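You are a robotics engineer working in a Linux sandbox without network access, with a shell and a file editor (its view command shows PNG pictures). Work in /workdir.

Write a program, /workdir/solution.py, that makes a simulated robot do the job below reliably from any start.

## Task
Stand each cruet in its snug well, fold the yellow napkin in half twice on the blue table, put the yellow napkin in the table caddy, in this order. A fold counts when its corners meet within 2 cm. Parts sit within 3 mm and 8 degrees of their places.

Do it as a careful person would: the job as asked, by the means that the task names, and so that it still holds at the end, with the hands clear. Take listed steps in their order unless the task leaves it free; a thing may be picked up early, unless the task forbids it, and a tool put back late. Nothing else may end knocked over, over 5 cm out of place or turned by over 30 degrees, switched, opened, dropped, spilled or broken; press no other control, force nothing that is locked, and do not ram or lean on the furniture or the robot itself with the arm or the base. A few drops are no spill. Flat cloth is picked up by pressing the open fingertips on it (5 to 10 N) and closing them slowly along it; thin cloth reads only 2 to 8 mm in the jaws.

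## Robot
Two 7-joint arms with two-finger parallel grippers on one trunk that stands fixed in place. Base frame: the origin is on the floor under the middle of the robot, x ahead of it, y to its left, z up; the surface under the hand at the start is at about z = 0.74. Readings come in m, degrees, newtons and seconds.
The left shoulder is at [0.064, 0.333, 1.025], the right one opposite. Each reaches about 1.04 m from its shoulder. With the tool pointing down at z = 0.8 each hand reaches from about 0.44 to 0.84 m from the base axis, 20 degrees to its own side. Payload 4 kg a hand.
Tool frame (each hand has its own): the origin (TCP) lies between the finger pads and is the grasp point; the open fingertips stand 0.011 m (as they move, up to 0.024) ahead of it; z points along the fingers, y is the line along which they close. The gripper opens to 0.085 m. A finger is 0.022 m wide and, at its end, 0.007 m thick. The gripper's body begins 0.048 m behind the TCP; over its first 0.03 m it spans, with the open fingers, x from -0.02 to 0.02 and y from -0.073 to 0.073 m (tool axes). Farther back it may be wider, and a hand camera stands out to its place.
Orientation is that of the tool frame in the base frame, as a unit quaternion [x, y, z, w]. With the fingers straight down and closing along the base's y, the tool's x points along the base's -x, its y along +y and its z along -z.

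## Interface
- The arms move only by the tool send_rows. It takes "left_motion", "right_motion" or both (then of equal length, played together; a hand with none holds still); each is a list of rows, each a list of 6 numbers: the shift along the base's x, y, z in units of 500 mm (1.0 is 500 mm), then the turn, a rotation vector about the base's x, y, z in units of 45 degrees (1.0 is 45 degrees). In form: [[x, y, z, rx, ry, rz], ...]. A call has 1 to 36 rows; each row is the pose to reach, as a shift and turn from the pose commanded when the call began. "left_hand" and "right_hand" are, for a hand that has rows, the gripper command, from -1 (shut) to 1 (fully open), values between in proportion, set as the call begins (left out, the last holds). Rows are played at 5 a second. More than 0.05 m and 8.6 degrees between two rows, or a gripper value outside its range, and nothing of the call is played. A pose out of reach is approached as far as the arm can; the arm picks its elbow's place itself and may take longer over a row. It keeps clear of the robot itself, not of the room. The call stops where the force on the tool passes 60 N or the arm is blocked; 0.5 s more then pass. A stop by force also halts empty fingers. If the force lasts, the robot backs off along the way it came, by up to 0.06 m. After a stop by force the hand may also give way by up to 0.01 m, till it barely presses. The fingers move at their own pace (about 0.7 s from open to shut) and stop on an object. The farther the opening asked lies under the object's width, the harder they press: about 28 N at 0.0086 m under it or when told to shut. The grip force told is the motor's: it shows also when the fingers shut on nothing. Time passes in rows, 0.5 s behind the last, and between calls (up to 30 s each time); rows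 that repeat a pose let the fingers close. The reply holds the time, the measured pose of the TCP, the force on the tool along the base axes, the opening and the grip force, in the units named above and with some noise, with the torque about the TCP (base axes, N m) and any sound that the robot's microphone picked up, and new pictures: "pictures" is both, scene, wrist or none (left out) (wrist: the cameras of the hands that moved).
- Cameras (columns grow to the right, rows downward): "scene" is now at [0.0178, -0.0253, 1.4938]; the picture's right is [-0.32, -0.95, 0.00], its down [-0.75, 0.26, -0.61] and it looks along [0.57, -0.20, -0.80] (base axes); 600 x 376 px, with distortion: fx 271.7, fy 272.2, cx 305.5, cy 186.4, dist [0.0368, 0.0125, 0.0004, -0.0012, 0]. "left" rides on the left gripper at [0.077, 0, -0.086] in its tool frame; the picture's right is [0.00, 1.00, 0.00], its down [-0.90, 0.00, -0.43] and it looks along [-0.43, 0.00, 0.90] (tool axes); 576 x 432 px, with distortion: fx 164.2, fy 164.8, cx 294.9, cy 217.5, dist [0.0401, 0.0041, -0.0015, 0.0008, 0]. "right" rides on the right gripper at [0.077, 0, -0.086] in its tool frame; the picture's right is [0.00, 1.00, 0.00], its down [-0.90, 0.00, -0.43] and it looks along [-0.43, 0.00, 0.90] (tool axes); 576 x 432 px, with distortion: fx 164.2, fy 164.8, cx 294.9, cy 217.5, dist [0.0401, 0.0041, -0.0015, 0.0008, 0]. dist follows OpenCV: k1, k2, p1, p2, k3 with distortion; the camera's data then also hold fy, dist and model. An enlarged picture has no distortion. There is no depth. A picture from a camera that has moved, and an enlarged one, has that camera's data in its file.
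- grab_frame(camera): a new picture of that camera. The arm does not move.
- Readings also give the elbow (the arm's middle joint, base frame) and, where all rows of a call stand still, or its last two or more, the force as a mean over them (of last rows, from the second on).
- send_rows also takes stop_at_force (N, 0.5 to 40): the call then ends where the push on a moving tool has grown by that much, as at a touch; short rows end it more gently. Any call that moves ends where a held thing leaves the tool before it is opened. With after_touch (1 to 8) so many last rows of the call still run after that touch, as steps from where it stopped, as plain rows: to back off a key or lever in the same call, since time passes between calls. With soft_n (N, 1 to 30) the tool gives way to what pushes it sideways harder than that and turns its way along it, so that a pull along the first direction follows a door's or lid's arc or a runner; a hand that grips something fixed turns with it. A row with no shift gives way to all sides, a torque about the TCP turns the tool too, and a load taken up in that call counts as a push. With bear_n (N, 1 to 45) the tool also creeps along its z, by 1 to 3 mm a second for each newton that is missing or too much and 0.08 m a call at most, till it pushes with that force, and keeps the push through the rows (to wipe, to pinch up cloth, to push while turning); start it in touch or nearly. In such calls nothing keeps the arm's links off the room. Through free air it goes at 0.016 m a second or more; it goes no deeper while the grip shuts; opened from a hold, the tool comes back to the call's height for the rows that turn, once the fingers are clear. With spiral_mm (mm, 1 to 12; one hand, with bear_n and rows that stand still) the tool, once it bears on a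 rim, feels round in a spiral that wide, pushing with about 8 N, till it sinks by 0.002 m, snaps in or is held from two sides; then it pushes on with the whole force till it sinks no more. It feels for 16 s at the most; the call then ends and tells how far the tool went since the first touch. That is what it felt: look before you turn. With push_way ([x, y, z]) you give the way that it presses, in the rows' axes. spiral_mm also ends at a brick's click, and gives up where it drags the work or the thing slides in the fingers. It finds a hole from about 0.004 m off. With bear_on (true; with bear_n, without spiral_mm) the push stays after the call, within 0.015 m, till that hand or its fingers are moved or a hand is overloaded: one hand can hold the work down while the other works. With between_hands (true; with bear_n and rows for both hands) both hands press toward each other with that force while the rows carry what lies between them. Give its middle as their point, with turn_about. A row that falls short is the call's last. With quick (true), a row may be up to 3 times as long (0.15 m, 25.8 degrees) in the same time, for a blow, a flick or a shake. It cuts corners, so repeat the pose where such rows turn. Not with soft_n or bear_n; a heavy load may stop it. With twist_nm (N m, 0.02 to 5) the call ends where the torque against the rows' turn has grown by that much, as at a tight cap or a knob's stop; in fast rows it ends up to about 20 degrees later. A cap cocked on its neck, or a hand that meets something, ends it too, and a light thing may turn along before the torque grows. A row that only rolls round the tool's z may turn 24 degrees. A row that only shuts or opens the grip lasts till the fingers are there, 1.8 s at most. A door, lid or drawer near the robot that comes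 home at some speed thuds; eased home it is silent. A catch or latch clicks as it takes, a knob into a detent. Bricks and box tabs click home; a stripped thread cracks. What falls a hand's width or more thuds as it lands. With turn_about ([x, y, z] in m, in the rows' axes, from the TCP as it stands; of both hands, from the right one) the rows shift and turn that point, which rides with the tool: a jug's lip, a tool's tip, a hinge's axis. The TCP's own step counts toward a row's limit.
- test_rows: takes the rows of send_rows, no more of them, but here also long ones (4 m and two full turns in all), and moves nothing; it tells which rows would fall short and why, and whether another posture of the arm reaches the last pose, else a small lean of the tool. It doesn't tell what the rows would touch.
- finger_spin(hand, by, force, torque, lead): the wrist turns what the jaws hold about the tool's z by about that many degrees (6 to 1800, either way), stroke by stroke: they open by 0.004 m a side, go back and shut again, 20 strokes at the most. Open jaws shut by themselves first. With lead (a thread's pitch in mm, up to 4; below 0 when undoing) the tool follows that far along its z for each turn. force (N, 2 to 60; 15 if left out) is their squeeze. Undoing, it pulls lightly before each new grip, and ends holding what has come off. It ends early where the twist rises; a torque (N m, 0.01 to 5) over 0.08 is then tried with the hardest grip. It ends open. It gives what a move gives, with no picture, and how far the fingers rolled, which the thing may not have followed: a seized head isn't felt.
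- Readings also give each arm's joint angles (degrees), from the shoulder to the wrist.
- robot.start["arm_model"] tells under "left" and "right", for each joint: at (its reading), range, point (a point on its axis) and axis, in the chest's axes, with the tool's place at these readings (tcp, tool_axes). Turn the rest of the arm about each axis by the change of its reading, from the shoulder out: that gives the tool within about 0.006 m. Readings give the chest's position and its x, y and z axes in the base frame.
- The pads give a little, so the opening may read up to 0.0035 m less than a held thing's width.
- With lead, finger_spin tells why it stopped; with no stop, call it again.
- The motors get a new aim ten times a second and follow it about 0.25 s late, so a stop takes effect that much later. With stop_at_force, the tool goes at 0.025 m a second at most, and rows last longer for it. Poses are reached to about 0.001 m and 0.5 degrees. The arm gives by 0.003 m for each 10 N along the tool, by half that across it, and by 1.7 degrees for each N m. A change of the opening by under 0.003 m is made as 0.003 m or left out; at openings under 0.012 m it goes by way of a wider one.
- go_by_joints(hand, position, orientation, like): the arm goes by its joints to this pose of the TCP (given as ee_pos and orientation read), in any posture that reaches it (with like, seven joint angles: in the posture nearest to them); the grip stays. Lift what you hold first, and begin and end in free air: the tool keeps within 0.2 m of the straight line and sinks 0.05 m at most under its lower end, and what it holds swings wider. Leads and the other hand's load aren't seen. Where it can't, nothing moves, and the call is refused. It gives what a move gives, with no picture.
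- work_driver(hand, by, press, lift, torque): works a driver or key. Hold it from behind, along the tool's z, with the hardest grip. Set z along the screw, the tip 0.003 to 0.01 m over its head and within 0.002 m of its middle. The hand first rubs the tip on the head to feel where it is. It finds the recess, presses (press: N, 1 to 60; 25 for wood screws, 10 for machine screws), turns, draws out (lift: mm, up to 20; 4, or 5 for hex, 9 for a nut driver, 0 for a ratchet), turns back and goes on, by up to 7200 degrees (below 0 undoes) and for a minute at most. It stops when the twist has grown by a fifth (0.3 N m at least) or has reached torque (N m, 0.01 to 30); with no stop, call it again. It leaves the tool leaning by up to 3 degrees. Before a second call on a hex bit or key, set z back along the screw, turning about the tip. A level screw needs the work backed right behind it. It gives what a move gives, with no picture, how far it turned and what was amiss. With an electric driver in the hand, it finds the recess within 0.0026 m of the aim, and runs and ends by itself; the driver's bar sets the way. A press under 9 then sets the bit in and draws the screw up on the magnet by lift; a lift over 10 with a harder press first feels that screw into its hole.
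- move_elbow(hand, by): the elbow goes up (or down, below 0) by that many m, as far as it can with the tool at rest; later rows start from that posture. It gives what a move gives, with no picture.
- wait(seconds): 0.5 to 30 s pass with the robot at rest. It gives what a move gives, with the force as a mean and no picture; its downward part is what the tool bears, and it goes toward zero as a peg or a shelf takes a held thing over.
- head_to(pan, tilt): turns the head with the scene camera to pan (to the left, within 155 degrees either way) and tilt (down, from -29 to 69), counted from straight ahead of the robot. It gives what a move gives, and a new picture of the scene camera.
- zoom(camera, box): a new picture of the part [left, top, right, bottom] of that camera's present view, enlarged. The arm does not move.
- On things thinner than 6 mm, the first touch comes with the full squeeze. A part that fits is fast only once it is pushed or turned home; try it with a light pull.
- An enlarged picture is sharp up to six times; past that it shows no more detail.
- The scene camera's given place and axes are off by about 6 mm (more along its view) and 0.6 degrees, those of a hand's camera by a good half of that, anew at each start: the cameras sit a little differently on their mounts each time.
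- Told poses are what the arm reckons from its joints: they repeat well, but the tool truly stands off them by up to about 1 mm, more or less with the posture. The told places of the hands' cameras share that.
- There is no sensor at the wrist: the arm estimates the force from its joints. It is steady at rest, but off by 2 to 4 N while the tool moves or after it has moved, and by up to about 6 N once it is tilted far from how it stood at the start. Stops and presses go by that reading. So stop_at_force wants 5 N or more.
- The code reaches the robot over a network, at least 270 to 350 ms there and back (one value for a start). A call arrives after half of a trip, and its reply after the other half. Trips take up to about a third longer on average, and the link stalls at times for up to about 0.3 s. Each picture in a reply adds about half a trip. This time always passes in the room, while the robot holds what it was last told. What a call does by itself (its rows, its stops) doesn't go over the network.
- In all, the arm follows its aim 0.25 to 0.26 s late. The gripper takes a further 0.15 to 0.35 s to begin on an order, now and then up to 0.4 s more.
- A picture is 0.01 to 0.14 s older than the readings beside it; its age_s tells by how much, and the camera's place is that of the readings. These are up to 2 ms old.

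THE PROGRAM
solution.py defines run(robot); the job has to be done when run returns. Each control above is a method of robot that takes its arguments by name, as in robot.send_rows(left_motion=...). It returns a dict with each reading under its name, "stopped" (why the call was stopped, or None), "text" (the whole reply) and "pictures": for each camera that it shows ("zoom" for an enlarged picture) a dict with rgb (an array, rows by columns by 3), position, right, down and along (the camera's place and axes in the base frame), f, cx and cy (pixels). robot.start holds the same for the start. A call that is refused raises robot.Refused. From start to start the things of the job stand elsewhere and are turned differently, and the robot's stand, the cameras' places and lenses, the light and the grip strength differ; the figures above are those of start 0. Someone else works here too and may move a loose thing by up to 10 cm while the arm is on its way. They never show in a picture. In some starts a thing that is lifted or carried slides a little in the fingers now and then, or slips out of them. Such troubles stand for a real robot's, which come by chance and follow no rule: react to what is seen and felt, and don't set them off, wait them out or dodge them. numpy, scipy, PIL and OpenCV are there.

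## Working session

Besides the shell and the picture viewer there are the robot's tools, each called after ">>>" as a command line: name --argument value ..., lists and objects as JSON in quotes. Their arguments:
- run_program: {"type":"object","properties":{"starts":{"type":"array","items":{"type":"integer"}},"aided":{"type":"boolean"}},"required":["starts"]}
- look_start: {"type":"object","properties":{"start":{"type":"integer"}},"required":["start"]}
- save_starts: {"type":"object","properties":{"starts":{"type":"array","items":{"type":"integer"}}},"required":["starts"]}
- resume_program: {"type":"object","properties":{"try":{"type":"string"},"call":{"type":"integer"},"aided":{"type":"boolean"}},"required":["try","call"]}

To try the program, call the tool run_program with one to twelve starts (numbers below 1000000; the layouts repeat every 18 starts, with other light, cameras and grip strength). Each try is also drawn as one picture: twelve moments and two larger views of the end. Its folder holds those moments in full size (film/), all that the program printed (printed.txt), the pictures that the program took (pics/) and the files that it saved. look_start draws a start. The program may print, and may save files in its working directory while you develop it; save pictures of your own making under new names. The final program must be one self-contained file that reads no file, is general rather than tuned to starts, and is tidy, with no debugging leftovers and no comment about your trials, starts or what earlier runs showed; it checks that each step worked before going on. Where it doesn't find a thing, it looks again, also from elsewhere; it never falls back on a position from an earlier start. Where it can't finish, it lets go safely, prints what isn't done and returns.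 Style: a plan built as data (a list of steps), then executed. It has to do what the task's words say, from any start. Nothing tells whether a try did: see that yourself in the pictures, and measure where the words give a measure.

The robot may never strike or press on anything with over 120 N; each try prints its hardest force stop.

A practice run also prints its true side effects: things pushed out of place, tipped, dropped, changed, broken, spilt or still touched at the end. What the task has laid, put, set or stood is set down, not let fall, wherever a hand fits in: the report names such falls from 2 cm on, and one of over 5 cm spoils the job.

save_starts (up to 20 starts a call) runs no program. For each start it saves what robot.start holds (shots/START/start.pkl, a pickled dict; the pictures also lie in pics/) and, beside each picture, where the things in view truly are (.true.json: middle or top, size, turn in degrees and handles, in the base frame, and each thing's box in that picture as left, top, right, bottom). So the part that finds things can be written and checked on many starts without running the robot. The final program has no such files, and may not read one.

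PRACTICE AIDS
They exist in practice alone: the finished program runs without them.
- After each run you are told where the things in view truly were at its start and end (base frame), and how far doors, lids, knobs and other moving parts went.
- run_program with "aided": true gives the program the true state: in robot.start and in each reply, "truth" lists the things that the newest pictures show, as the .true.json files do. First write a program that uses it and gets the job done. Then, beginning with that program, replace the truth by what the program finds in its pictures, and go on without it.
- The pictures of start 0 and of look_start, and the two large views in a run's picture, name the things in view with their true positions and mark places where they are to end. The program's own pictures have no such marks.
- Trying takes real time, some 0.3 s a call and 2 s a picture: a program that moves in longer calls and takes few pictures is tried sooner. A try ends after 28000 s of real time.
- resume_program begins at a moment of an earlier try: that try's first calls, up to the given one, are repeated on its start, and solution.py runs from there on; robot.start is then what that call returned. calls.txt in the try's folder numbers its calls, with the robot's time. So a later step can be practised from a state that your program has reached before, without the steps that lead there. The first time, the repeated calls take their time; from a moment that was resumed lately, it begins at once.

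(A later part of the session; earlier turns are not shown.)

```bash
cd /workdir; cat src/cloth.py | head -420; cat src/x9.py | head -150
```

```text
# ---------------------------------------------------------------- handling the napkin

OVERHANG = 0.017
LANDING = 0.035
PRESS = dict(bear_n=6, push_way=[0, 0, -1])


def view_napkin(job, middle=None, height=0.002):
    """The napkin as the right hand's camera sees it from above."""
    rig, middle = job.rig, job.lane if middle is None else middle
    park(job, "left")
    target = job.edge.point((0.21, middle))
    rig.swing("right", viewpoint(target, 0.38, job.edge.yaw, 11))
    view = rig.look("right", target, 0.27)
    job.edge = fit_edge(view, job.edge, middle) or job.edge
    return Napkin(view, job.edge, middle, height)


def head_napkin(job, depth=1.0):
    DEV.tag += "H"  #dbg
    view = job.rig.look("scene", job.edge.point((0.15, job.lane)), 0.3)
    return Napkin(view, job.edge, job.lane, depth=depth)


def find_napkin(job):
    """Find the table's edge, the napkin, and the lane between the other things in which to fold it."""
    job.edge = job.edge or near_edge(job.table)
    DEV.tag = "find"  #dbg
    rough = Napkin(view_table(job), job.edge, job.edge.place(job.table.mean(0))[1])
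    napkin = view_napkin(job, rough.middle[1])
    right, left = napkin.room()
    job.lane = float(np.clip((right + left) / 2, left - SIDE / 2 - 0.035, left - SIDE / 2 - 0.012))
    DEV.log("R lane", job.edge, right, left, job.lane)  #dbg
    job.rig.turn_head(job.edge.point((0.15, job.lane)))
    return napkin


def lead(job, *stages, **options):
    """Lead the hands through stages, each a pose for every hand, and check that they got there."""
    rig = job.rig
    stopped = rig.follow({hand: [stage[hand] for stage in stages] for hand in stages[0]}, **options)
    for hand, pose in stages[-1].items():
        if not rig.arrived(hand, pose, 0.008):
            raise Failure(f"the {hand} hand did not get to its place: {stopped or 'out of reach'}")


def stay(job, hands, **options):
    return job.rig.follow({hand: [job.rig.pose(hand)] for hand in hands}, **options)


def shifted(poses, by):
    return {hand: (p + by, r) for hand, (p, r) in poses.items()}


def rise(job, hands):
    job.rig.follow({hand: [raised(job.rig.pose(hand), FREE_Z)] for hand in hands}, hold=0)


def hover(job, poses):
    """Bring these hands over their poses, and the other one out of the way."""
    park(job, *(hand for hand in HANDS if hand not in poses))
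    for hand in HANDS[::-1]:
        if hand in poses and not job.rig.swing(hand, raised(poses[hand], FREE_Z)):
            raise Failure(f"the {hand} hand does not get over the napkin")


def pressing(point, yaw, tilt=0, gap=0.0):
    """The pose in which the fingertips just touch `point` from above."""
    turn = tool(yaw, tilt)
    return point + UP * 0.011 * np.sin(np.radians(tilt)) - turn.apply(UP * tip_reach(gap)), turn


def press_and_lead(job, stages, gap):
    """Press the fingertips on the napkin in the first stage, and slide it through the others."""
    rig, start = job.rig, stages[0]
    hover(job, start)
    lead(job, shifted(start, UP * 0.03), start, grip=gap, hold=2)
    stay(job, start, **PRESS)
    sunk = {hand: UP * (rig.pose(hand)[0] - start[hand][0])[2] for hand in start}
    rig.follow({hand: [(stage[hand][0] + sunk[hand], stage[hand][1]) for stage in stages[1:]] for hand in start},
               step=0.011, hold=0, **PRESS)
    rise(job, start)


def drag(job, ways):
    """Drag points of the napkin with shut fingertips; `ways` gives each hand its two places."""
    stages = [{}, {}]
    for hand, places in ways.items():
        arm, points = job.rig.arms[hand], job.edge.point(places, 0.004)
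        yaw = arm.bearing(points[0])
        tilt = next((tilt for tilt in range(50)
                     if all(arm.stretch(pressing(at_height(point, z), yaw, tilt)) < WRIST_REACH - 0.01
                            for point in points for z in (TABLE_Z, FREE_Z))), 50)
        for stage, point in zip(stages, points):
            stage[hand] = pressing(point, yaw, tilt)
    press_and_lead(job, stages, 0.0)


def slide(job, way, height=0.004):
    """Shift and turn the whole napkin under the right hand's open fingertips, through (place, angle)."""
    press_and_lead(job, [{"right": pressing(job.edge.point(place, height), job.edge.yaw + angle, gap=FULL_GAP)}
                         for place, angle in way], FULL_GAP)


def spread_napkin(job):
    """Draw the napkin's near side out straight and a little over the table's edge.

    What hangs over the edge droops and looks too short, so the last pull is measured on the table.
    """
    napkin, pulled = find_napkin(job), False
    for _ in range(8):
        corners = napkin.near_corners()
        DEV.log("R spread", DEV.corners(job, corners))  #dbg
        if pulled and np.abs(corners[:, 0] + OVERHANG).max() < 0.006:
            return napkin
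        pulled = corners[:, 0].min() > -0.008 and corners[:, 0].max() < 0.045
        if corners[0][0] > 0.09:
            along = corners[0][1] - 0.07
            drag(job, {"right": [(napkin.near_side(along) + 0.014, along), (0.055, job.lane + SIDE / 2 - 0.07)]})
        else:
            across, span = unit(corners[0] - corners[1]), min(norm(corners[0] - corners[1]) + 0.004, SIDE)
            inward, goal = np.array([across[1], -across[0]]), -OVERHANG if pulled else 0.015
            drag(job, {hand: [corner + 0.04 * inward - side * 0.025 * across, (goal + 0.04, job.lane + side * (span / 2 - 0.025))]
                       for hand, corner, side in zip(HANDS, corners, (1, -1))})
        DEV.tag = "spread"  #dbg
        napkin = view_napkin(job)
    raise Failure("the napkin's near side does not come to lie along the table's edge")


def facing(tip, yaw, pitch=35):
    """The pose in which the shut fingers end at `tip`, one above the other."""
    turn = tool(yaw, 90 - pitch, 270)
    return tip - turn.apply(UP * tip_reach(0)), turn


def side_of(corners):
    """The middle of the side from the left to the right corner, and the angle of its inward normal."""
    return corners.mean(0), angle_of(corners[0] - corners[1]) - 90


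class Hold:
    """Hands that hold one side of the napkin, and move as one with that side."""

    def __init__(self, job, poses, corners, height):
        self.job = job
        middle, self.angle = side_of(corners)
        self.start, back = job.edge.point(middle, height), Rotation.from_euler("z", -job.edge.yaw - self.angle, degrees=True)
        self.grips = {hand: (back.apply(p - self.start), back * r) for hand, (p, r) in poses.items()}

    def widen(self, by):
        self.grips = {hand: (p + heading(90) * np.sign(p[1]) * by / 2, r) for hand, (p, r) in self.grips.items()}

    def at(self, place, height, angle=None, dip=0):
        """The hands' poses with the middle of the held side at this place, turned and tipped forward."""
        edge, angle = self.job.edge, self.angle if angle is None else angle
        turn = Rotation.from_euler("ZY", [edge.yaw + angle, dip], degrees=True)
        return {hand: (edge.point(place, height) + turn.apply(p), turn * r) for hand, (p, r) in self.grips.items()}

    def firm(self):
        return all(self.job.rig.gap(hand) > 0.0007 for hand in self.grips)

    def lead(self, *stages, **options):
        lead(self.job, *stages, **options)
        DEV.log("R hold", [self.job.rig.gap(hand) for hand in self.grips])  #dbg
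        if not self.firm():
            raise Failure("the napkin slipped out of the fingers")

    def release(self, gap=0.016, lift=0.006):
        rig, paths = self.job.rig, {}
        stay(self.job, self.grips, grip=gap)
        for hand in self.grips:
            p, r = rig.pose(hand)
            paths[hand] = [(p - unit(at_height(r.apply(UP), 0)) * 0.035 + UP * lift, r)]
        rig.follow(paths, step=0.01, hold=0)
        rise(self.job, self.grips)


def take_overhang(job, napkin, grips, gap, height):
    """Take the overhanging side by its faces; `grips` gives each hand its place along the edge and its yaw."""
    rig, edge, poses, before = job.rig, job.edge, {}, {}
    for hand, (along, yaw) in grips.items():
        tip = edge.point((0.005 - 0.011 * abs(np.sin(np.radians(yaw))), along), height)
        poses[hand] = facing(tip, edge.yaw + yaw)
        before[hand] = facing(tip - heading(edge.yaw + yaw) * 0.04, edge.yaw + yaw)
    hover(job, before)
    lead(job, before, grip=gap, step=0.035)
    lead(job, poses, step=0.012, hold=2, stop_at_force=10)
    stay(job, poses, grip=0.025, hold=0)
    stay(job, poses, grip=0.0, hold=0)
    hold = Hold(job, poses, napkin.near_corners(), height)
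    DEV.log("R taken", [rig.gap(hand) for hand in poses], DEV.corners(job, napkin.near_corners()))  #dbg
    if not hold.firm():
        hold.release(gap, 0.0)
        raise Failure("the napkin's side was not caught")
    return hold


def fold_over(job, napkin, yaws, inset, gap, height, width=0.0):
    """Hang the napkin up by its near side, draw its far side onto the table, and lay the near side on it."""
    corners, lane = napkin.near_corners(), job.lane
    skew = (corners - head_napkin(job, 0.11).near_corners())
    DEV.log("R skew", DEV.mm(skew))  #dbg
    grips = {hand: (corner[1] - side * inset, yaw) for hand, corner, side, yaw in zip(HANDS, corners, (1, -1), yaws)}
    hold = take_overhang(job, napkin, grips, gap, height)
    lifted = hold.at(corners.mean(0), 0.05)
    hold.widen(np.clip(width - norm(corners[0] - corners[1]), 0, 0.02))
    hold.lead(lifted, hold.at((0.02, lane), 0.2, dip=15), hold.at((0.02, lane), 0.37, dip=25), hold.at((-0.06, lane), 0.37, dip=25),
              step=0.025, hold=2)
    DEV.snap(job, "hang")  #dbg
    hold.lead(hold.at((-0.05, lane), 0.14, dip=25), hold.at((LANDING + 0.2, lane), 0.14), step=0.02, hold=2)
    lower = head_napkin(job, 0.13).near_corners() + skew.mean(0)
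    DEV.log("R lower", DEV.corners(job, lower))  #dbg
    middle, angle = side_of(lower)
    hold.lead(hold.at(middle + toward(angle) * 0.15, 0.15, angle), hold.at(middle + toward(angle) * 0.04, 0.06, angle),
              hold.at(middle, 0.024, angle), hold.at(middle, 0.014, angle), step=0.013, hold=2)
    DEV.snap(job, "laid")  #dbg
    hold.release()


def turn_strip(job, napkin, by):
    """Turn the folded strip until one of its ends faces the robot."""
    angle = napkin.angle % 180 - 90
    way = []
    for share in np.linspace(0, 1, 7):
        turned = np.radians(90 * share)
        clear = 0.01 + SIDE / 2 * np.sin(turned) + SIDE / 4 * np.cos(turned) if share else 0
        place = (max(napkin.middle[0], clear), napkin.middle[1] + (job.lane - napkin.middle[1]) * share)
        way.append((place, angle + (by - angle) * share))
    slide(job, way)


def bring_to_edge(job, overhang, press_at, height=0.004):
    """Slide the napkin until its near side lies square to the table's edge and hangs over it."""
    pulled = False
    for _ in range(6):
        napkin = view_napkin(job)
        corners = napkin.near_corners()
        ends = np.array([(napkin.near_side(along), along) for along in corners[:, 1] + [-0.02, 0.02]])
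        DEV.log("R edge", DEV.mm(ends), DEV.corners(job, corners))  #dbg
        if pulled and np.abs(ends[:, 0] + min(overhang, 0.02)).max() < 0.008:
            return napkin
        pulled = ends[:, 0].min() > -0.008
        middle, angle = side_of(ends)
        slide(job, [(middle + toward(angle) * press_at, angle), ((press_at + (-overhang if pulled else 0.02), job.lane), 0)], height)
    raise Failure("the napkin does not come to lie at the table's edge")
def crease(job, napkin, mode):
    a = napkin.angle % 180 - 90; far = (napkin.outline @ toward(a)); d = np.percentile(far, 85) - 0.012; m = napkin.middle @ toward(a + 90)
    for i, s in enumerate((0.11, 0, -0.11)):
        P = job.edge.point(toward(a) * d + toward(a + 90) * (m + s), 0.02); g = 0.055 if mode == 1 else 0.0
        pose = {'right': pressing(P, job.edge.yaw + a, gap=g)}
        if i == 0: hover(job, pose)
        lead(job, shifted(pose, UP * 0.02), shifted(pose, UP * -0.012), grip=g); stay(job, pose, **PRESS)
        if mode == 2:
            for g in (0.02, 0.04, 0.06, 0.085): stay(job, pose, grip=g, **PRESS)
        job.rig.shift('right', UP * 0.04, hold=0)
def carry_in(job, napkin, mode):
    c = napkin.near_corners(); m = c.mean(0)
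    grips = [{'left': (m[1], -15)}, {'left': (c[0][1] - 0.03, -25)}, {'left': (c[0][1] - 0.02, -35), 'right': (c[1][1] + 0.02, 45)}][mode]
    hold = take_overhang(job, napkin, grips, 0.07, 0.006)
    mid = job.edge.place(job.caddy.point(0, -0.034, 0))
    hold.lead(hold.at(m, 0.05), hold.at(m + INWARD * 0.08, 0.16, dip=15), hold.at(m + INWARD * 0.1, 0.23, dip=30), step=0.015)
    hold.lead(hold.at(mid + INWARD * 0.055, 0.23, 0, 30), step=0.025, hold=4); DEV.snap(job, 'hang')
    hold.lead(hold.at(mid + INWARD * 0.055, 0.175, 0, 30), hold.at(mid + INWARD * 0.02, 0.145, 0, 25), hold.at(mid - INWARD * 0.05, 0.07, 0, 15), hold.at(mid - INWARD * 0.075, 0.04, 0, 15), step=0.012, hold=2)
    DEV.snap(job, 'laid'); hold.release(0.022, 0.03)
    view_napkin(job, mid[1], 0.012); print('caddy', spread(own(job)), mm(own(job) - own(job)[3]))
def trial(robot):
    job = Job(robot); DEV.truth(robot.start); k = start_no() // 18 % 6
    find_table(job); measure_wells(job)
    n = spread_napkin(job); DEV.tag = 'f1'
    fold_over(job, n, (-20, 32), 0.023, 0.05, 0.006, SIDE - 0.002); DEV.tag = 'f1done'
    n = view_napkin(job); c = own(job); print('fold1', mm(c[1] - c[0]), mm(c[2] - c[3]), mm([n.length, n.width]))
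    if k % 3:
        crease(job, n, k % 3); DEV.tag = 'creased'; n = view_napkin(job); c = own(job); print('creased', mm(c[1] - c[0]), mm(c[2] - c[3]), mm([n.length, n.width]), DEV.T['yellow napkin']['top_z'])
    turn_strip(job, n, -90); DEV.tag = 'turned'
    n = bring_to_edge(job, 0.02, 0.12); c = own(job); print('turned', mm(c[1] - c[0]), mm(c[2] - c[3])); DEV.tag = 'f2'
    fold_over(job, n, (-35, 45), 0.022, 0.07, 0.007); DEV.tag = 'f2done'
    n = view_napkin(job); print('fold2', spread(own(job)), mm(own(job) - own(job)[3]), mm([n.length, n.width])); DEV.tag = 'f2over'
    n = bring_to_edge(job, 0.026, 0.075, 0.01); DEV.tag = 'f3'; print('over', spread(own(job)))
    carry_in(job, n, k // 2)
def run(robot):
    try: trial(robot)
    except Failure as e: print('FAILED', e)
```

```bash
cd /workdir; cat src/cruets.py | head -400
```

```text
# ---------------------------------------------------------------- what is known, and looking

PARKED = {"left": (np.array([0.32, 0.42, 1.10]), tool(20, 0)), "right": (np.array([0.33, -0.72, 1.08]), tool(-50, 0))}
TRAY_FLOOR = 0.746


class Job:
    """The robot and what it has found out about the table."""

    def __init__(self, robot):
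        self.rig = Rig(robot)
        self.table = None
        self.caddy = None
        self.stances = {}
        self.seated = set()
        self.last_seen = []
        self.edge = None
        self.lane = None

    def on_table(self, point):
        """How far inside the table's outline a point lies."""
        return cv2.pointPolygonTest(self.table, (float(point[0]), float(point[1])), True)

    def standing(self, cruet):
        return Stance(self.caddy.well(cruet), UP) if cruet in self.seated else self.stances[cruet]

    def posts(self, but=None):
        """The cruets as upright cylinders: rows of x, y, radius and height of the top."""
        return np.array([post for cruet in self.stances if cruet != but
                         for post in posts_of(cruet, self.standing(cruet))]).reshape(-1, 4)


def posts_of(cruet, stance):
    corners = profile(cruet)[2:-1]
    if stance.axis[2] < 0.7:
        return [(*(stance.foot + stance.axis * h)[:2], cruet.diameter / 2, stance.foot[2] + cruet.diameter / 2)
                for h in np.arange(0.005, cruet.height, 0.01)]
    steps = [(r, h) for low, high in zip(corners, corners[1:]) for r, h in np.linspace(low, high, 3)]
    return [(*stance.foot[:2], r, stance.foot[2] + h) for r, h in steps]


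def park(job, *hands):
    for hand in hands:
        if not job.rig.arrived(hand, PARKED[hand], 0.03):
            job.rig.swing(hand, PARKED[hand])


def view_table(job):
    """The head camera's picture of the whole table, with both arms out of the way."""
    park(job, *HANDS)
    DEV.tag = "table"  #dbg
    return job.rig.look("scene", at_height(job.table.mean(0), TABLE_Z), 0.6)


def find_table(job):
    park(job, *HANDS)
    for pan in (0, -45, 45):
        job.rig.turn_head(heading(pan) * 0.7 + UP * TABLE_Z)
        DEV.tag = "room"  #dbg
        job.table = spot_table(job.rig.look("scene", heading(pan) * 0.7 + UP * TABLE_Z, 2.0))
        if job.table is not None:
            job.rig.turn_head(at_height((job.table.min(0) + job.table.max(0)) / 2, TABLE_Z) * [0.85, 1, 1])
            outline_now = spot_table(view_table(job))
            job.table = job.table if outline_now is None else outline_now
            return
    raise Failure("no blue table is in sight")


def find_caddy(job):
    """Find the caddy roughly, with the head camera."""
    yaws = np.arange(0, 360, 3) if job.caddy is None else job.caddy.yaw + np.arange(-45, 46, 2)
    caddy, score = spot_caddy(view_table(job), Chart(job.table.min(0) - 0.1, job.table.max(0) + 0.1, 0.003), yaws)
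    DEV.log("caddy", caddy, score)  #dbg
    if score < 0.7:
        raise Failure("the caddy is not in sight")
    job.caddy = caddy


def view_wells(job, tilt=45, roll=180, distance=0.26):
    middle = job.caddy.point(0, WELL_ROW, CADDY_TOP)
    job.rig.swing("right", viewpoint(middle, distance, job.rig.arms["right"].bearing(middle), tilt, roll))
    DEV.tag = "wells"  #dbg
    return job.rig.look("right", middle, 0.17)


def measure_wells(job):
    """Look at the wells from four sides, for the caddy's place and the right camera's true mounting."""
    find_caddy(job)
    job.rig.camera_errors["right"] = np.zeros(6)
    views = [view_wells(job, *angles) for angles in ((45, 100, 0.28), (58, 180, 0.36), (45, 260, 0.28), (40, 180, 0.28))]
    guess, _ = spot_caddy(views[-1], Chart.around(job.caddy, 0.2, 0.002), job.caddy.yaw + np.arange(-6, 7, 1.5))
    caddy, error, share = fit_caddy(views, guess, CRUETS, True, (0.005, 0.005, 0.003, 0.002, 0.001))
    DEV.log("calibrated", caddy, error * 1000, share)  #dbg
    if share < 0.55:
        raise Failure("the views of the wells do not agree")
    job.caddy, job.rig.camera_errors["right"] = caddy, error


def track_caddy(job, view, cruet):
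    """Bring the caddy's place up to date from a close view; tells whether the cruet's well was seen."""
    for wide in (False, True):
        guess = job.caddy
        if wide:
            guess, _ = spot_caddy(view, Chart.around(guess, 0.3, 0.002), guess.yaw + np.arange(-20, 21, 1.5))
        caddy = fit_caddy([view], guess, CRUETS)[0]
        caddy, _, share = fit_caddy([view], caddy, [cruet], spans=(0.001,))
        DEV.log("track", wide, np.array(caddy) - job.caddy, share)  #dbg
        if share > 0.5:
            job.caddy = caddy
            return True
    return False


def ground_under(views, cruet, foot):
    """The height of what a cruet stands on: the blue table, or else a tray."""
    ring = at_height(foot, TABLE_Z) + heading(np.arange(0, 360, 15)) * (cruet.diameter / 2 + 0.003)
    blue = np.mean([blueness(sample(view.rgb, view.pixels(ring)[None])) > 0.05 for view in views])
    return TABLE_Z if blue > 0.25 else TRAY_FLOOR


def survey(job, cruets, spot):
    """Look at a spot from three sides with the right hand, and note which of the cruets are there."""
    rig, spot = job.rig, at_height(spot, 0.77)
    views = []
    for turn, tilt in ((-40, 28), (0, 15), (40, 28)):
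        rig.swing("right", viewpoint(spot, 0.36, rig.arms["right"].bearing(spot) + turn, tilt))
        DEV.tag = "survey"  #dbg
        views.append(rig.look("right", spot, 0.22))
    matches = [(score, cruet, stance) for cruet in cruets
               for score, stance in spot_cruet(views, cruet, Chart.around(spot, 0.23, 0.002), TABLE_Z + 0.004)]
    for score, cruet, stance in sorted(matches, key=lambda match: -match[0]):
        crowded = any(norm(job.standing(other).foot - stance.foot) < (other.diameter + cruet.diameter) / 2
                      for other in job.stances)
        if cruet in job.stances or crowded or score < 0.55 or job.on_table(stance.foot) < -0.02:
            continue
        foot = at_height(stance.foot, ground_under(views, cruet, stance.foot))
        stance, share = fit_cruet(views, cruet, Stance(foot, UP), (0.003, 0.003, 0.0002), 0.02)
        DEV.log("found", cruet.name, round(score, 2), stance.foot, round(share, 2), DEV.off(cruet, stance))  #dbg
        if share > 0.55:
            job.stances[cruet] = stance


def find_cruets(job, spots=()):
    """Find all cruets whose place is not known: first at the given spots, then where the head sees a likeness."""
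    spots, searched = list(spots), []
    for _ in range(4):
        missing = [cruet for cruet in CRUETS if cruet not in job.stances]
        if not missing:
            return
        if not spots:
            view, chart = view_table(job), Chart(job.table.min(0), job.table.max(0), 0.003)
            hints = [[stance.foot for _, stance in spot_cruet([view], cruet, chart, TABLE_Z, count=12)
                      if all(norm((stance.foot - old)[:2]) > 0.1 for old in searched)] for cruet in missing]
            hints = np.array([places[0] for places in hints if places])
            if not len(hints):
                break
            hints = hints[norm(hints - hints[norm(hints[:, None] - hints).sum(1).argmin()]) < 0.3]
            spots = [(hints.min(0) + hints.max(0)) / 2]
        searched.append(spots.pop(0))
        survey(job, missing, searched[-1])
    missing = [cruet.name for cruet in CRUETS if cruet not in job.stances]
    if missing:
        raise Failure("not found: " + ", ".join(missing))


# ---------------------------------------------------------------- standing the cruets in their wells

GRASP_HEIGHT = 0.048
PICK_PLAY, PLACE_PLAY = 0.014, 0.006
Carry = namedtuple("Carry", "merit room tilt pick_yaw place_yaw")


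def hand_spheres(gap):
    """The hand as spheres in the tool frame: rows of x, y, z and radius."""
    half, tip = gap / 2, tip_reach(gap)
    links = ((0.007, 0.004, 0.004, 0.005), (0.007, 0.004, 0.014, 0.005), (0.007, 0.004, 0.024, 0.005),
             (0.005, 0.007, 0.034, 0.009), (0.009, 0.008, 0.047, 0.011), (0.004, 0.022, 0.050, 0.010))
    finger = [(side * x, half + y, tip - back, r) for x, y, back, r in links for side in (1, -1)]
    finger += [(0, half / 2 + 0.042, -0.058, 0.013), (0, 0.058, -0.08, 0.014)]
    body = [(0, 0, z, 0.04) for z in (-0.10, -0.13)] + [(0, 0, z, 0.048) for z in (-0.17, -0.21, -0.26, -0.31)]
    camera = [(0.08, y, -0.10, 0.03) for y in (-0.02, 0, 0.02)]
    return np.array(finger + [(x, -y, z, r) for x, y, z, r in finger] + body + camera)


def clearance(pose, spheres, posts):
    """The least distance between spheres that ride on the tool and upright cylinders."""
    if not len(posts):
        return 1.0
    centres = (pose[0] + pose[1].apply(spheres[:, :3]))[:, None]
    beside, above = norm(centres[..., :2] - posts[:, :2]) - posts[:, 2], centres[..., 2] - posts[:, 3]
    distance = np.hypot(np.maximum(beside, 0), np.maximum(above, 0)) + np.minimum(np.maximum(beside, above), 0)
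    return float((distance - spheres[:, 3:]).min())


def best_heading(arm, point, tilt, gap, posts):
    """The roomiest way to reach a point at this tilt, as (merit, room, yaw)."""
    spheres, options = hand_spheres(gap), []
    for turn in range(-80, 81, 10):
        yaw = arm.bearing(point) + turn
        if 0.30 < arm.stretch((point, tool(yaw, tilt))) < WRIST_REACH - 0.005:
            room = clearance((point, tool(yaw, tilt)), spheres, posts)
            options.append((min(room, 0.012) - abs(turn) * 3e-5, room, yaw))
    for merit, room, yaw in sorted(options, reverse=True):
        postures = [arm.solve((point + UP * lift, tool(yaw, tilt))) for lift in (0, 0.12)]
        if all(joints is not None for joints in postures):
            straight_wrist = max(0, 25 - min(joints[5] for joints in postures))
            return merit - 1e-4 * straight_wrist, room, yaw
    return -1.0, -1.0, 0.0


def plan_carry(job, cruet):
    """The tilt and the two headings that leave the hand most room at the cruet and at its well."""
    arm, posts, options = job.rig.arms["right"], job.posts(cruet), []
    for tilt in range(30 if cruet.necked else 14, 56, 8):
        pick = best_heading(arm, job.stances[cruet].foot + UP * GRASP_HEIGHT, tilt, cruet.diameter + PICK_PLAY, posts)
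        place = best_heading(arm, job.caddy.well(cruet) + UP * GRASP_HEIGHT, tilt, cruet.diameter + PLACE_PLAY, posts)
        merit = min(pick[0], place[0]) + 0.3 * max(pick[0], place[0]) - tilt * 2e-5
        options.append(Carry(merit, min(pick[1], place[1]), tilt, pick[2], place[2]))
    return max(options)


def cruet_order(job):
    """Narrow ones first, so that no tall one stands beside the next well, unless one is hemmed in."""
    order, seated = [], set(job.seated)
    while len(order) < len(CRUETS):
        rooms = {}
        for cruet in CRUETS:
            if cruet not in order and max(rooms.values(), default=0) < 0.005:
                rooms[cruet] = plan_carry(job, cruet).room
        order.append(max(rooms, key=rooms.get))
        job.seated.add(order[-1])
    job.seated = seated
    return order


def sight_cruet(job, cruet, stance, within):
    """Look for a cruet within some distance of where it should stand; returns its stance or None."""
    view = job.rig.look("right", stance.foot + UP * cruet.height / 2, 0.07 + within)
    for score, match in spot_cruet([view], cruet, Chart.around(stance.foot, within, 0.001), stance.foot[2], count=2):
        match, share = fit_cruet([view], cruet, match, (0.003, 0.003, 0.0001), 0.02)
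        DEV.log("sight", cruet.name, round(score, 2), round(share, 2), (match.foot - stance.foot) * 1000, DEV.off(cruet, match))  #dbg
        if score > 0.4 and share > 0.6:
            return match
    return None


def refit_cruet(job, cruet, stance):
    """The cruet's exact stance from right above it, or None if it is not there."""
    view = job.rig.look("right", stance.foot + UP * cruet.height * 0.7, 0.05)
    match, share = fit_cruet([view], cruet, stance, (0.003, 0.003, 0.0001), 0.02, (0.004, 0.003, 0.002, 0.001))
    DEV.log("refit", cruet.name, round(share, 2), (match.foot - stance.foot) * 1000, DEV.off(cruet, match))  #dbg
    return match if share > 0.5 and norm(match.foot - stance.foot) < 0.006 else None


def lose(job, cruet, spot, why):
    """Note that a cruet has to be looked for, and give up this attempt."""
    job.stances.pop(cruet, None)
    job.seated.discard(cruet)
    job.last_seen = [spot]
    raise Failure(f"the {cruet.name} cruet {why}")


def pick_cruet(job, cruet):
    """Grasp a standing cruet; returns the carry and where its foot is from the TCP, in tool axes."""
    rig, stance = job.rig, job.stances[cruet]
    carry = plan_carry(job, cruet)
    DEV.log("PLAN", cruet.name, carry); DEV.tag = cruet.name + "_hover"  #dbg
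    if carry.room < -0.002:
        raise Failure(f"there is no room for the hand at the {cruet.name} cruet")
    turn = tool(carry.pick_yaw, carry.tilt)
    rig.swing("right", viewpoint(stance.foot + UP * 0.03, 0.30, carry.pick_yaw, min(carry.tilt, 25)))
    rig.grip("right", FULL_GAP)
    stance = sight_cruet(job, cruet, stance, 0.01) or lose(job, cruet, stance.foot, "is no longer where it stood")
    over = (stance.foot + UP * (cruet.height + 0.03), turn)
    rig.move("right", raised(over, 0.90), over, grip=cruet.diameter + PICK_PLAY)
    DEV.tag = cruet.name + "_near"  #dbg
    if not rig.arrived("right", over):
        raise Failure(f"the hand does not get over the {cruet.name} cruet")
    stance = refit_cruet(job, cruet, stance) or lose(job, cruet, stance.foot, "is no longer where it stood")
    job.stances[cruet] = stance
    grasp = (stance.foot + UP * GRASP_HEIGHT, turn)
    rig.move("right", raised(grasp, over[0][2]), grasp, step=0.02, stop_at_force=9)
    DEV.tag = cruet.name + "_open"  #dbg
    if not rig.arrived("right", grasp) or refit_cruet(job, cruet, stance) is None:
        lose(job, cruet, stance.foot, "is not between the fingers")
    rig.grip("right", 0.0)
    if abs(rig.gap("right") - cruet.diameter + 0.0007) > 0.002:
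        gap = rig.gap("right")
        rig.grip("right", cruet.diameter + PICK_PLAY)
        lose(job, cruet, stance.foot, f"was not grasped: the fingers read {gap * 1000:.0f} mm")
    DEV.tag = cruet.name + "_held"  #dbg
    stance = refit_cruet(job, cruet, stance) or stance
    p, r = rig.pose("right")
    return carry, r.inv().apply(stance.foot - p)


def holds(job, cruet):
    return job.rig.gap("right") > cruet.diameter - 0.005


def carry_cruet(job, cruet, goal):
    """Take the held cruet to above `goal`, no higher than the other cruets make it necessary."""
    rig, start, posts = job.rig, job.rig.pose("right"), job.posts(cruet)
    load = np.r_[start[1].inv().apply(UP * (cruet.diameter / 2 - GRASP_HEIGHT - 0.015)), cruet.diameter / 2]
    spheres, turn = np.vstack([hand_spheres(cruet.diameter), load]), (goal[1] * start[1].inv()).as_rotvec()
    for z in np.arange(0.86, 0.95, 0.01):
        way = [(at_height(start[0] + (goal[0] - start[0]) * s, z), Rotation.from_rotvec(turn * s) * start[1])
               for s in np.linspace(0, 1, 40)]
        if min(clearance(pose, spheres, posts) for pose in way) > 0.008:
            break
    stopped = rig.move("right", way[0], way[-1], step=0.035, hold=2)
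    if stopped:
        rig.call("wait", seconds=1.0)
    if not holds(job, cruet):
        lose(job, cruet, rig.pose("right")[0], "slipped out of the fingers")
    if not rig.arrived("right", way[-1], 0.01):
        rig.swing("right", way[-1])


def lower_cruet(job, cruet, foot, turn, offset):
    """Lower the held cruet until it bears; returns how far above `foot` it stopped, but for any slide."""
    rig, goal = job.rig, foot - turn.apply(offset)
    rig.move("right", (at_height(goal, rig.pose("right")[0][2]), turn), (goal + UP * 0.045, turn), step=0.03, hold=2)
    drift = at_height(rig.pose("right")[0] - goal, 0)
    if norm(drift) > 0.003:
        raise Failure(f"the hand does not get the {cruet.name} cruet over its place")
    rig.move("right", (goal + UP * 0.04, turn), (goal - UP * 0.004, turn), step=0.01, stop_at_force=9)
    return rig.pose("right")[0][2] - goal[2]


def release_cruet(job, cruet):
    job.rig.grip("right", cruet.diameter + PLACE_PLAY)
    job.rig.move("right", raised(job.rig.pose("right"), CADDY_FLOOR + cruet.height + 0.05), step=0.03, hold=0)


def insert_cruet(job, cruet, carry, offset):
    """Bring the held cruet to its well and push it home; tells whether it went in."""
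    rig, turn = job.rig, tool(carry.place_yaw, carry.tilt)
    for back in (0.07, 0.12, 0.04, 0.10):
        before = job.caddy.well(cruet)
        carry_cruet(job, cruet, (before - heading(carry.place_yaw) * (back + 0.002 * max(0, 40 - carry.tilt)), turn))
        DEV.tag = cruet.name + "_well"  #dbg
        if track_caddy(job, rig.look("right", at_height(before, CADDY_TOP), 0.09 if back == 0.07 else 0.2), cruet):
            if norm(job.caddy.well(cruet) - before) < 0.02:
                break
    else:
        return False
    well = job.caddy.well(cruet)
    left = lower_cruet(job, cruet, well, turn, offset)
    DEV.log("LOWERED", cruet.name, round(left, 4))  #dbg
    down = dict(hold=2, bear_n=10, push_way=[0, 0, -1])
    if left > 0.0155:
        rig.shift("right", np.zeros(3), spiral_mm=5, **down)
    elif left > 0.002:
        rig.shift("right", np.zeros(3), soft_n=4, **dict(down, hold=8))
    p, r = rig.pose("right")
    DEV.log("SEAT", cruet.name, (p + r.apply(offset) - well) * 1000)  #dbg
    if not holds(job, cruet):
        lose(job, cruet, p, "slipped out of the fingers")
    stands_at = (p + r.apply(offset))[2] - well[2]
    return stands_at < 0.0155 or left - stands_at > 0.012


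def set_cruet_aside(job, cruet, offset):
    """Stand the held cruet on the caddy's floor, from where it can be grasped afresh."""
    spot, turn = job.caddy.point(0, -0.02, CADDY_FLOOR), job.rig.pose("right")[1]
    carry_cruet(job, cruet, (spot, turn))
    lower_cruet(job, cruet, spot, turn, offset)
    release_cruet(job, cruet)
    job.stances[cruet] = Stance(spot, UP)


def stand_cruet(job, cruet):
    rig = job.rig
    if cruet not in job.stances:
        find_cruets(job, job.last_seen)
    carry, offset = pick_cruet(job, cruet)
    if not insert_cruet(job, cruet, carry, offset):
        set_cruet_aside(job, cruet, offset)
        find_caddy(job)
        raise Failure(f"the {cruet.name} cruet did not go into its well")
    p, r = rig.pose("right")
    stance = Stance(at_height(p + r.apply(offset), CADDY_FLOOR), UP)
    release_cruet(job, cruet)
    rig.move("right", raised(viewpoint(stance.foot + UP * 0.04, 0.22, carry.place_yaw, 32), 0.90), grip=FULL_GAP)
    DEV.tag = cruet.name + "_stood"  #dbg
    if sight_cruet(job, cruet, stance, 0.005) is None:
        lose(job, cruet, stance.foot, "is not seen in its well")
    job.seated.add(cruet)
```

```bash
cd /workdir; cat src/sight.py | head -300; cat src/main0.py; cat mk.py lib.py mv.py nv.py lg.py | head -120
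```

```text
# ---------------------------------------------------------------- edges

def tones(view):
    """The picture on a square-root scale, where edges in light and in shade weigh alike."""
    return cv2.GaussianBlur(np.sqrt(view.rgb.astype(np.float32) + 8), (0, 0), 0.9)


def find_edges(view, image, points, normals, span):
    """Search along each normal for an edge: any change of colour, or in one channel a darkening.

    Returns the pixels found, the normals in the picture scaled to metres, and which are clear.
    """
    steps = np.linspace(-span, span, 41)
    lines = view.pixels(points[:, None] + normals[:, None] * steps[:, None])
    across = (lines[:, -1] - lines[:, 0]) / (2 * span)
    slope = np.gradient(sample(image, lines), axis=1)
    slope = (norm(slope) if slope.ndim == 3 else -slope) / (norm(across)[:, None] * (steps[1] - steps[0]))
    slope = ndimage.gaussian_filter1d(slope, 1.0, axis=1)
    best = (slope * (1 - 0.5 * (steps / span) ** 2)).argmax(1)
    rows = np.arange(len(points))
    clear = view.inside(lines).all(1) & (slope[rows, best] > 0.12) & (best > 1) & (best < len(steps) - 2)
    tangent = view.pixels(points + 1e-4 * np.cross(normals, unit(points - view.origin))) - view.pixels(points)
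    square = unit(tangent[:, ::-1] * [1, -1])
    return lines[rows, best], square * norm(points - view.origin)[:, None] / view.focal, clear


def settle(misses, start, expected, spread):
    """Robust least squares on edge distances, with the result expected within `spread`."""
    def weighted(x):
        d = misses(x) / 0.0004
        return np.r_[d / (1 + d * d / 2) ** 0.35, (x - expected) / spread]
    return least_squares(weighted, start, x_scale=spread, max_nfev=25).x


# ---------------------------------------------------------------- the cruets

Cruet = namedtuple("Cruet", "name diameter height necked colour well")
CRUETS = (Cruet("herb", 0.021, 0.060, False, (62, 95, 45), 0.1225),
          Cruet("pepper", 0.026, 0.066, False, (55, 44, 35), 0.085),
          Cruet("salt", 0.031, 0.072, False, (190, 175, 160), 0.0425),
          Cruet("mustard", 0.036, 0.060, False, (125, 66, 33), -0.005),
          Cruet("vinegar", 0.041, 0.095, True, (115, 40, 35), -0.0575),
          Cruet("oil", 0.046, 0.105, True, (190, 138, 38), -0.115))
STEEL, CORK = (185, 183, 182), (210, 155, 95)
Stance = namedtuple("Stance", "foot axis")


def profile(cruet):
    """Radius and height of the corners of a cruet's side, from the foot up."""
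    r, h = cruet.diameter / 2, cruet.height
    top = [(r, h - 0.052), (0.008, h - 0.030), (0.008, h - 0.004), (0.0045, h)] if cruet.necked else [(r, h - 0.005), (0.003, h)]
    return np.array([(0, 0), (r, 0), *top, (0, h)])


def outline(cruet, stance, eye, spacing=0.003):
    """Points on the edges of a cruet as seen from `eye`, with normals square to the line of sight."""
    to_eye = eye - stance.foot
    rise = to_eye @ stance.axis
    ahead = unit(to_eye - rise * stance.axis + 1e-9)
    aside, away = np.cross(stance.axis, ahead), to_eye @ ahead
    corners = profile(cruet)
    faces = unit(np.diff(corners, axis=0)[:, ::-1] * [1, -1])
    marks = []
    for low, high, (out, up) in zip(corners[1:-2], corners[2:-1], faces[1:-1]):
        for r, h in np.linspace(low, high, int(norm(high - low) / spacing) + 2)[1:-1]:
            cosine = (r - up / out * (rise - h)) / max(away, 1e-6)
            if abs(cosine) < 1:
                marks += [(r, h, side * np.arccos(cosine), out, up) for side in (1, -1)]
    for i, ((r, h), below, above) in enumerate(zip(corners[1:-1], faces[:-1], faces[1:])):
        if below[0] * above[1] - below[1] * above[0] <= 0:
            continue
        for angle in np.linspace(-np.pi, np.pi, int(2 * np.pi * r / spacing), endpoint=False):
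            sight = np.array([away * np.cos(angle) - r, rise - h])
            cap_rim = i == 1 and not cruet.necked and above @ sight > 0
            if cap_rim or (below @ sight) * (above @ sight) < 0:
                marks.append((r, h, angle, *unit(sight[::-1] * [1, -1])))
    r, h, angle, out, up = np.array(marks).T[..., None]
    radial = np.cos(angle) * ahead + np.sin(angle) * aside
    return stance.foot + r * radial + h * stance.axis, out * radial + up * stance.axis


def edge_field(view):
    """Edge direction as a doubled angle, its length near 1 on clear edges and near 0 elsewhere."""
    image = tones(view)
    dx, dy = (cv2.Sobel(image, -1, *order, scale=1 / 8) for order in ((1, 0), (0, 1)))
    xx, yy, xy = (cv2.GaussianBlur((a * b).sum(-1), (0, 0), 0.8) for a, b in ((dx, dx), (dy, dy), (dx, dy)))
    return np.dstack([xx - yy, 2 * xy]) / (xx + yy + 0.3 ** 2)[..., None]


def outline_scores(view, field, cruet, stance, shifts):
    """How well the outline lies on edges of the picture, for each shift of the cruet."""
    points, normals = outline(cruet, stance, view.origin, 0.005)
    along = view.pixels(points + 1e-4 * np.cross(normals, unit(points - view.origin))) - view.pixels(points)
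    angle = 2 * np.arctan2(along[:, 0], -along[:, 1])
    pixels = view.pixels(points + shifts[:, None])
    agree = (sample(field, pixels) * np.stack([np.cos(angle), np.sin(angle)], -1)).sum(-1)
    return np.where(view.inside(pixels), agree, 0).mean(1)


def likeness(rgb, colour):
    """1 where a colour is met, falling toward 0 with a different tint or a very different brightness."""
    seen, wanted = rgb.astype(float) + 8, np.array(colour) + 8.0
    tint = seen / seen.sum(-1, keepdims=True) - wanted / wanted.sum()
    return np.exp(-(norm(tint) / 0.09) ** 2 - (np.log(seen.max(-1) / wanted.max()) / 0.8) ** 2)


def colour_scores(view, cruet, stance, shifts):
    """How well body and stopper show their colours, for each shift of the cruet."""
    to_eye = view.origin - stance.foot
    ahead = unit(to_eye - (to_eye @ stance.axis) * stance.axis + 1e-9)
    around = Rotation.from_rotvec(np.radians([-35, 0, 35])[:, None] * stance.axis).apply(ahead)
    r, h = cruet.diameter / 2, cruet.height
    body = [(r, 0.03), (0.7 * r, h - 0.042)] if cruet.necked else [(r, 0.015), (r, 0.033)]
    stopper = [(0.007, h - 0.004)] if cruet.necked else [(0.8 * r, h - 0.004)]
    scores = []
    for marks, colour in ((body, cruet.colour), (stopper, CORK if cruet.necked else STEEL)):
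        points = np.vstack([stance.foot + around * out + stance.axis * up for out, up in marks])
        pixels = view.pixels(points + shifts[:, None])
        scores.append((likeness(sample(view.rgb, pixels), colour) * view.inside(pixels)).mean(1))
    return 0.6 * scores[0] + 0.4 * scores[1]


def match_scores(views, fields, cruet, stance, shifts):
    return np.mean([outline_scores(view, field, cruet, stance, shifts) + 0.5 * colour_scores(view, cruet, stance, shifts)
                    for view, field in zip(views, fields)], 0)


def spot_cruet(views, cruet, chart, z, axes=(UP,), count=4):
    """The best matches on the chart for a cruet with its foot at height z, as (score, stance)."""
    views = [view.coarse(at_height(chart.xy.mean((0, 1)), z), 0.0009) for view in views]
    fields, block, matches = [edge_field(view) for view in views], int(0.07 / chart.cell), []
    bare = np.all([blueness(chart.draw(view, z + 0.02)[0]) > 0.1 for view in views], 0)
    for axis in axes:
        scores = np.zeros(bare.shape)
        for i, j in np.ndindex(*(-(-np.array(bare.shape) // block))):
            part = np.s_[i * block:(i + 1) * block, j * block:(j + 1) * block]
            if bare[part].all():
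                continue
            middle = chart.xy[part].mean((0, 1))
            shifts = np.pad((chart.xy[part] - middle).reshape(-1, 2), ((0, 0), (0, 1)))
            stance = Stance(at_height(middle, z), axis)
            scores[part] = match_scores(views, fields, cruet, stance, shifts).reshape(scores[part].shape)
        peaks = np.argwhere((scores == ndimage.maximum_filter(scores, int(0.02 / chart.cell))) & (scores > 0.3))
        matches += [(scores[tuple(index)], Stance(chart.place(index, z), axis)) for index in peaks]
    return sorted(matches, key=lambda match: -match[0])[:count]


def fit_cruet(views, cruet, stance, shift_spread, lean_spread, spans=(0.003, 0.002, 0.001)):
    """Move a cruet's outline onto the edges in the views; returns its stance and the share matched."""
    views = [view.coarse(stance.foot, 0.0004) for view in views]
    images, pivot = [tones(view) for view in views], cruet.height / 2
    middle, sideways = stance.foot + stance.axis * pivot, np.linalg.svd(stance.axis[None])[2][1:]
    spread = np.r_[shift_spread, np.radians([lean_spread, lean_spread])]

    def carried(x, points):
        return middle + x[:3] + Rotation.from_rotvec(x[3:] @ sideways).apply(points - middle)

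    def stance_at(x):
        foot, above = carried(x, np.array([stance.foot, stance.foot + stance.axis]))
        return Stance(foot, above - foot)

    x = np.zeros(5)
    for span in spans:
        found, total = [], 0
        for view, image in zip(views, images):
            points, normals = outline(cruet, stance_at(x), view.origin, 0.002)
            pixels, squares, clear = find_edges(view, image, points, normals, span)
            rest = middle + Rotation.from_rotvec(-x[3:] @ sideways).apply(points - middle - x[:3])
            found.append((view, rest[clear], pixels[clear], squares[clear]))
            total += len(points)

        def misses(x):
            return np.concatenate([((view.pixels(carried(x, rest)) - pixels) * squares).sum(1)
                                   for view, rest, pixels, squares in found if len(rest)] + [[1.0]])
        x = settle(misses, x, np.zeros(5), spread)
    return stance_at(x), float(np.sum(np.abs(misses(x)) < 0.0005)) / total


# ---------------------------------------------------------------- the caddy

CADDY_SIDE, CADDY_TOP, CADDY_FLOOR = 0.30, 0.767, 0.747
WELL_ROW, WELL_LIP = 0.114, 0.0053


class Caddy(namedtuple("Caddy", "x y yaw")):
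    """The caddy's middle, and the direction of its row of wells from the widest to the narrowest."""

    def point(self, along, across, z):
        along, across = np.asarray(along, float)[..., None], np.asarray(across, float)[..., None]
        return np.array([self.x, self.y, z]) + along * heading(self.yaw) + across * heading(self.yaw + 90)

    def well(self, cruet):
        return self.point(cruet.well, WELL_ROW, CADDY_FLOOR)

    def lips(self, cruets):
        """Points on the outer edge of the steel lips of these cruets' wells, with their normals."""
        normals = heading(self.yaw + np.arange(0, 360, 6))
        points = [at_height(self.well(c), CADDY_TOP) + normals * (c.diameter / 2 + WELL_LIP) for c in cruets]
        return np.vstack(points), np.tile(normals, (len(cruets), 1))


class Chart:
    """A level grid over the table, rows along x and columns along y."""

    def __init__(self, low, high, cell):
        self.low, self.cell = np.array(low[:2], float), cell
        self.xy = np.stack(np.meshgrid(*(np.arange(a, b, cell) for a, b in zip(low[:2], high[:2])), indexing="ij"), -1)

    @classmethod
    def around(cls, point, radius, cell):
        return cls(np.array(point[:2]) - radius, np.array(point[:2]) + radius, cell)

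    def draw(self, view, z, image=None):
        """The picture laid on the plane at height z, and where it has anything to show."""
        pixels = view.pixels(np.dstack([self.xy, np.full(self.xy.shape[:2], z)]))
        return sample(view.rgb if image is None else image, pixels), view.inside(pixels)

    def place(self, index, z):
        return at_height(self.low + np.array(index) * self.cell, z)


def blueness(rgb):
    """Above 0 on the table top, well below 0 on wood, cork and the napkin's yellow."""
    rgb = rgb.astype(np.float32)
    return (rgb[..., 2] - rgb[..., 0]) / (rgb[..., 2] + rgb[..., 0] + 20)


def steel(view):
    return tones(view).min(-1)


def spot_caddy(view, chart, yaws):
    """The best match for a wooden square on blue with a row of steel rings along one side."""
    rgb, seen = chart.draw(view, CADDY_TOP)
    wood = np.clip(-blueness(rgb) * 6, -1, 1) * seen
    bright = chart.draw(view, CADDY_TOP, steel(view))[0]
    thin = np.clip(bright - cv2.GaussianBlur(bright, (0, 0), 0.004 / chart.cell), -2, 2) * seen
    cells = int(0.24 / chart.cell)
    offsets = np.stack(np.mgrid[-cells:cells + 1, -cells:cells + 1], -1) * chart.cell
    best = (-np.inf, None)
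    for yaw in yaws:
        along, across = offsets @ heading(yaw)[:2], offsets @ heading(yaw + 90)[:2]
        edge = np.maximum(np.abs(along), np.abs(across)) - CADDY_SIDE / 2
        square = np.where(np.abs(edge) < 0.015, -np.sign(edge), 0)
        rings = sum(np.exp(-((np.hypot(along - c.well, across - WELL_ROW) - c.diameter / 2 - 0.003) / 0.002) ** 2) for c in CRUETS)
        score = sum(cv2.filter2D(image.astype(np.float32), -1, kernel / np.abs(kernel).sum(), borderType=cv2.BORDER_CONSTANT)
                    for image, kernel in ((wood, square), (thin, rings)))
        index = np.unravel_index(score.argmax(), score.shape)
        best = max(best, (score[index], Caddy(*chart.place(index, 0)[:2], float(yaw))))
    return best[1], best[0]


def fit_caddy(views, caddy, cruets, with_camera=False, spans=(0.004, 0.0025, 0.0015, 0.001)):
    """Move the wells' lips onto their edges in the views, if asked together with the camera's error.

    Returns the caddy, that error and the share of the edges matched in the worst view.
    """
    images = [steel(view) for view in views]
    start = x = np.r_[caddy, np.zeros(6)]
    spread = np.r_[0.01, 0.01, 3.0, np.array([0.002] * 3 + [0.003] * 3) * (1 if with_camera else 1e-4)]
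    for span in spans:
        points, normals = Caddy(*x[:3]).lips(cruets)
        found = [find_edges(view.corrected(x[3:]), image, points, normals, span) for view, image in zip(views, images)]

        def by_view(x):
            lips = Caddy(*x[:3]).lips(cruets)[0]
            return [((view.corrected(x[3:]).pixels(lips) - pixels) * squares).sum(1)[clear]
                    for view, (pixels, squares, clear) in zip(views, found)]
        x = settle(lambda x: np.concatenate(by_view(x)), x, start, spread)
    shares = [np.sum(np.abs(d) < 0.0005) / max(view.inside(view.pixels(points)).sum(), 40) for view, d in zip(views, by_view(x))]
    return Caddy(*x[:3]), x[3:], float(min(shares))


def spot_table(view):
    """The outline of the largest blue area at the height of the table, or None."""
    chart = Chart((0.1, -1.3), (1.5, 1.3), 0.005)
    rgb, seen = chart.draw(view, TABLE_Z)
    blue = (blueness(rgb) > 0.1) & seen
    blue &= rgb[..., 2] > 0.45 * np.median(rgb[..., 2][blue]) if blue.any() else False
    labels, count = ndimage.label(ndimage.binary_opening(blue, iterations=2))
    sizes = np.bincount(labels.ravel())[1:] * chart.cell ** 2
    if not count or sizes.max() < 0.15:
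        return None
    return cv2.convexHull(chart.xy[labels == 1 + sizes.argmax()].astype(np.float32))[:, 0]

def run(robot):
    job = Job(robot); DEV.truth(robot.start)
    def do(f, *a):
        for i in range(3):
            try: return f(job, *a)
            except Failure as e: print('retry:', e); DEV.log('FAIL', e)
    do(find_table); do(measure_wells); do(find_cruets)
    for c in cruet_order(job): do(stand_cruet, c)
    view_table(job)
import sys
final='--final' in sys.argv
parts=[open(f'src/{a}.py').read() for a in sys.argv[1:] if not a.startswith('--')]
s=''.join(parts)
if final: s=''.join(l for l in s.splitlines(True) if not l.rstrip().endswith('#dbg'))
open('solution.py','w').write(s)
compile(s,'solution.py','exec')
import sys,glob,os
def load(*parts):
    g={}
    for p in parts: exec(compile(open(f'/workdir/src/{p}.py').read(),f'/workdir/src/{p}.py','exec'),g)
    g['DEV'].f=open(os.devnull,'w')
    sys._getframe(1).f_globals.update({k:v for k,v in g.items() if not k.startswith('__')})
    return g
import sys,glob,re,pickle,cv2,numpy as np
# usage: mv.py runglob tagregex W cols
fs=[f for d in sorted(glob.glob(f'runs/{sys.argv[1]}'),key=lambda d:(d[:8],int(re.findall(r'start(\d+)',d)[0]))) for f in sorted(glob.glob(d+'/v*.pkl')) if re.search(sys.argv[2],f.split('/')[-1][:-4])]
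W=int(sys.argv[3]); cols=int(sys.argv[4]); H=W*3//4; rows=[]
for f in fs:
    im=cv2.imdecode(pickle.load(open(f,'rb'))['pic']['rgb'],1); s=min(W/im.shape[1],H/im.shape[0]); im=cv2.resize(im,None,fx=s,fy=s,interpolation=cv2.INTER_AREA)
    o=np.zeros((H,W,3),np.uint8); o[:im.shape[0],:im.shape[1]]=im[:H,:W]
    cv2.putText(o,f.split('start')[1][:-4],(3,12),0,0.42,(0,0,255),1); rows.append(o)
while len(rows)%cols: rows.append(rows[0]*0)
cv2.imwrite('my/a.png',np.vstack([np.hstack(rows[i:i+cols]) for i in range(0,len(rows),cols)])); print(len(fs))
import sys,glob,re,cv2,numpy as np
# usage: nv.py runglob tagregex W cols  (napkin charts)
fs=[f for d in sorted(glob.glob(f'runs/{sys.argv[1]}'),key=lambda d:(d[:8],int(re.findall(r'start(\d+)',d)[0]))) for f in sorted(glob.glob(d+'/n*.jpg')) if re.search(sys.argv[2],f.split('/')[-1][:-4])]
W=int(sys.argv[3]); cols=int(sys.argv[4]); rows=[]
for f in fs:
    im=cv2.imread(f)[80:,130:-130]; im=cv2.resize(im,(W,W*8//9),interpolation=cv2.INTER_AREA); cv2.putText(im,f.split('start')[1][:-4],(3,12),0,0.42,(0,255,0),1); rows.append(im)
while len(rows)%cols: rows.append(rows[0]*0)
cv2.imwrite('my/a.png',np.vstack([np.hstack(rows[i:i+cols]) for i in range(0,len(rows),cols)])); print(len(fs))
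import sys,re,glob
# lg.py run pattern before after
L=open(glob.glob(f'runs/{sys.argv[1]}/log.txt')[0]).read().split('\n')
b,a=int(sys.argv[3]),int(sys.argv[4]); last=-1
for i,l in enumerate(L):
    if re.search(sys.argv[2],l):
        for j in range(max(i-b,last+1),min(len(L),i+a+1)):
            s=L[j].replace('send_rows ','').replace("'",'').replace('right_hand','rh').replace('left_hand','lh').replace('stopped in row','row').replace('the force on the tool changed by as much as was asked','force')
            s=re.sub(r'(\d\.\d{4})\d+',r'\1',s); s=re.sub(r'; the commanded pose.*','',s)
            if len(sys.argv)<6: s=re.sub(r' q \[[^\]]*\]','',s)
            print(s[:210]); last=j
```

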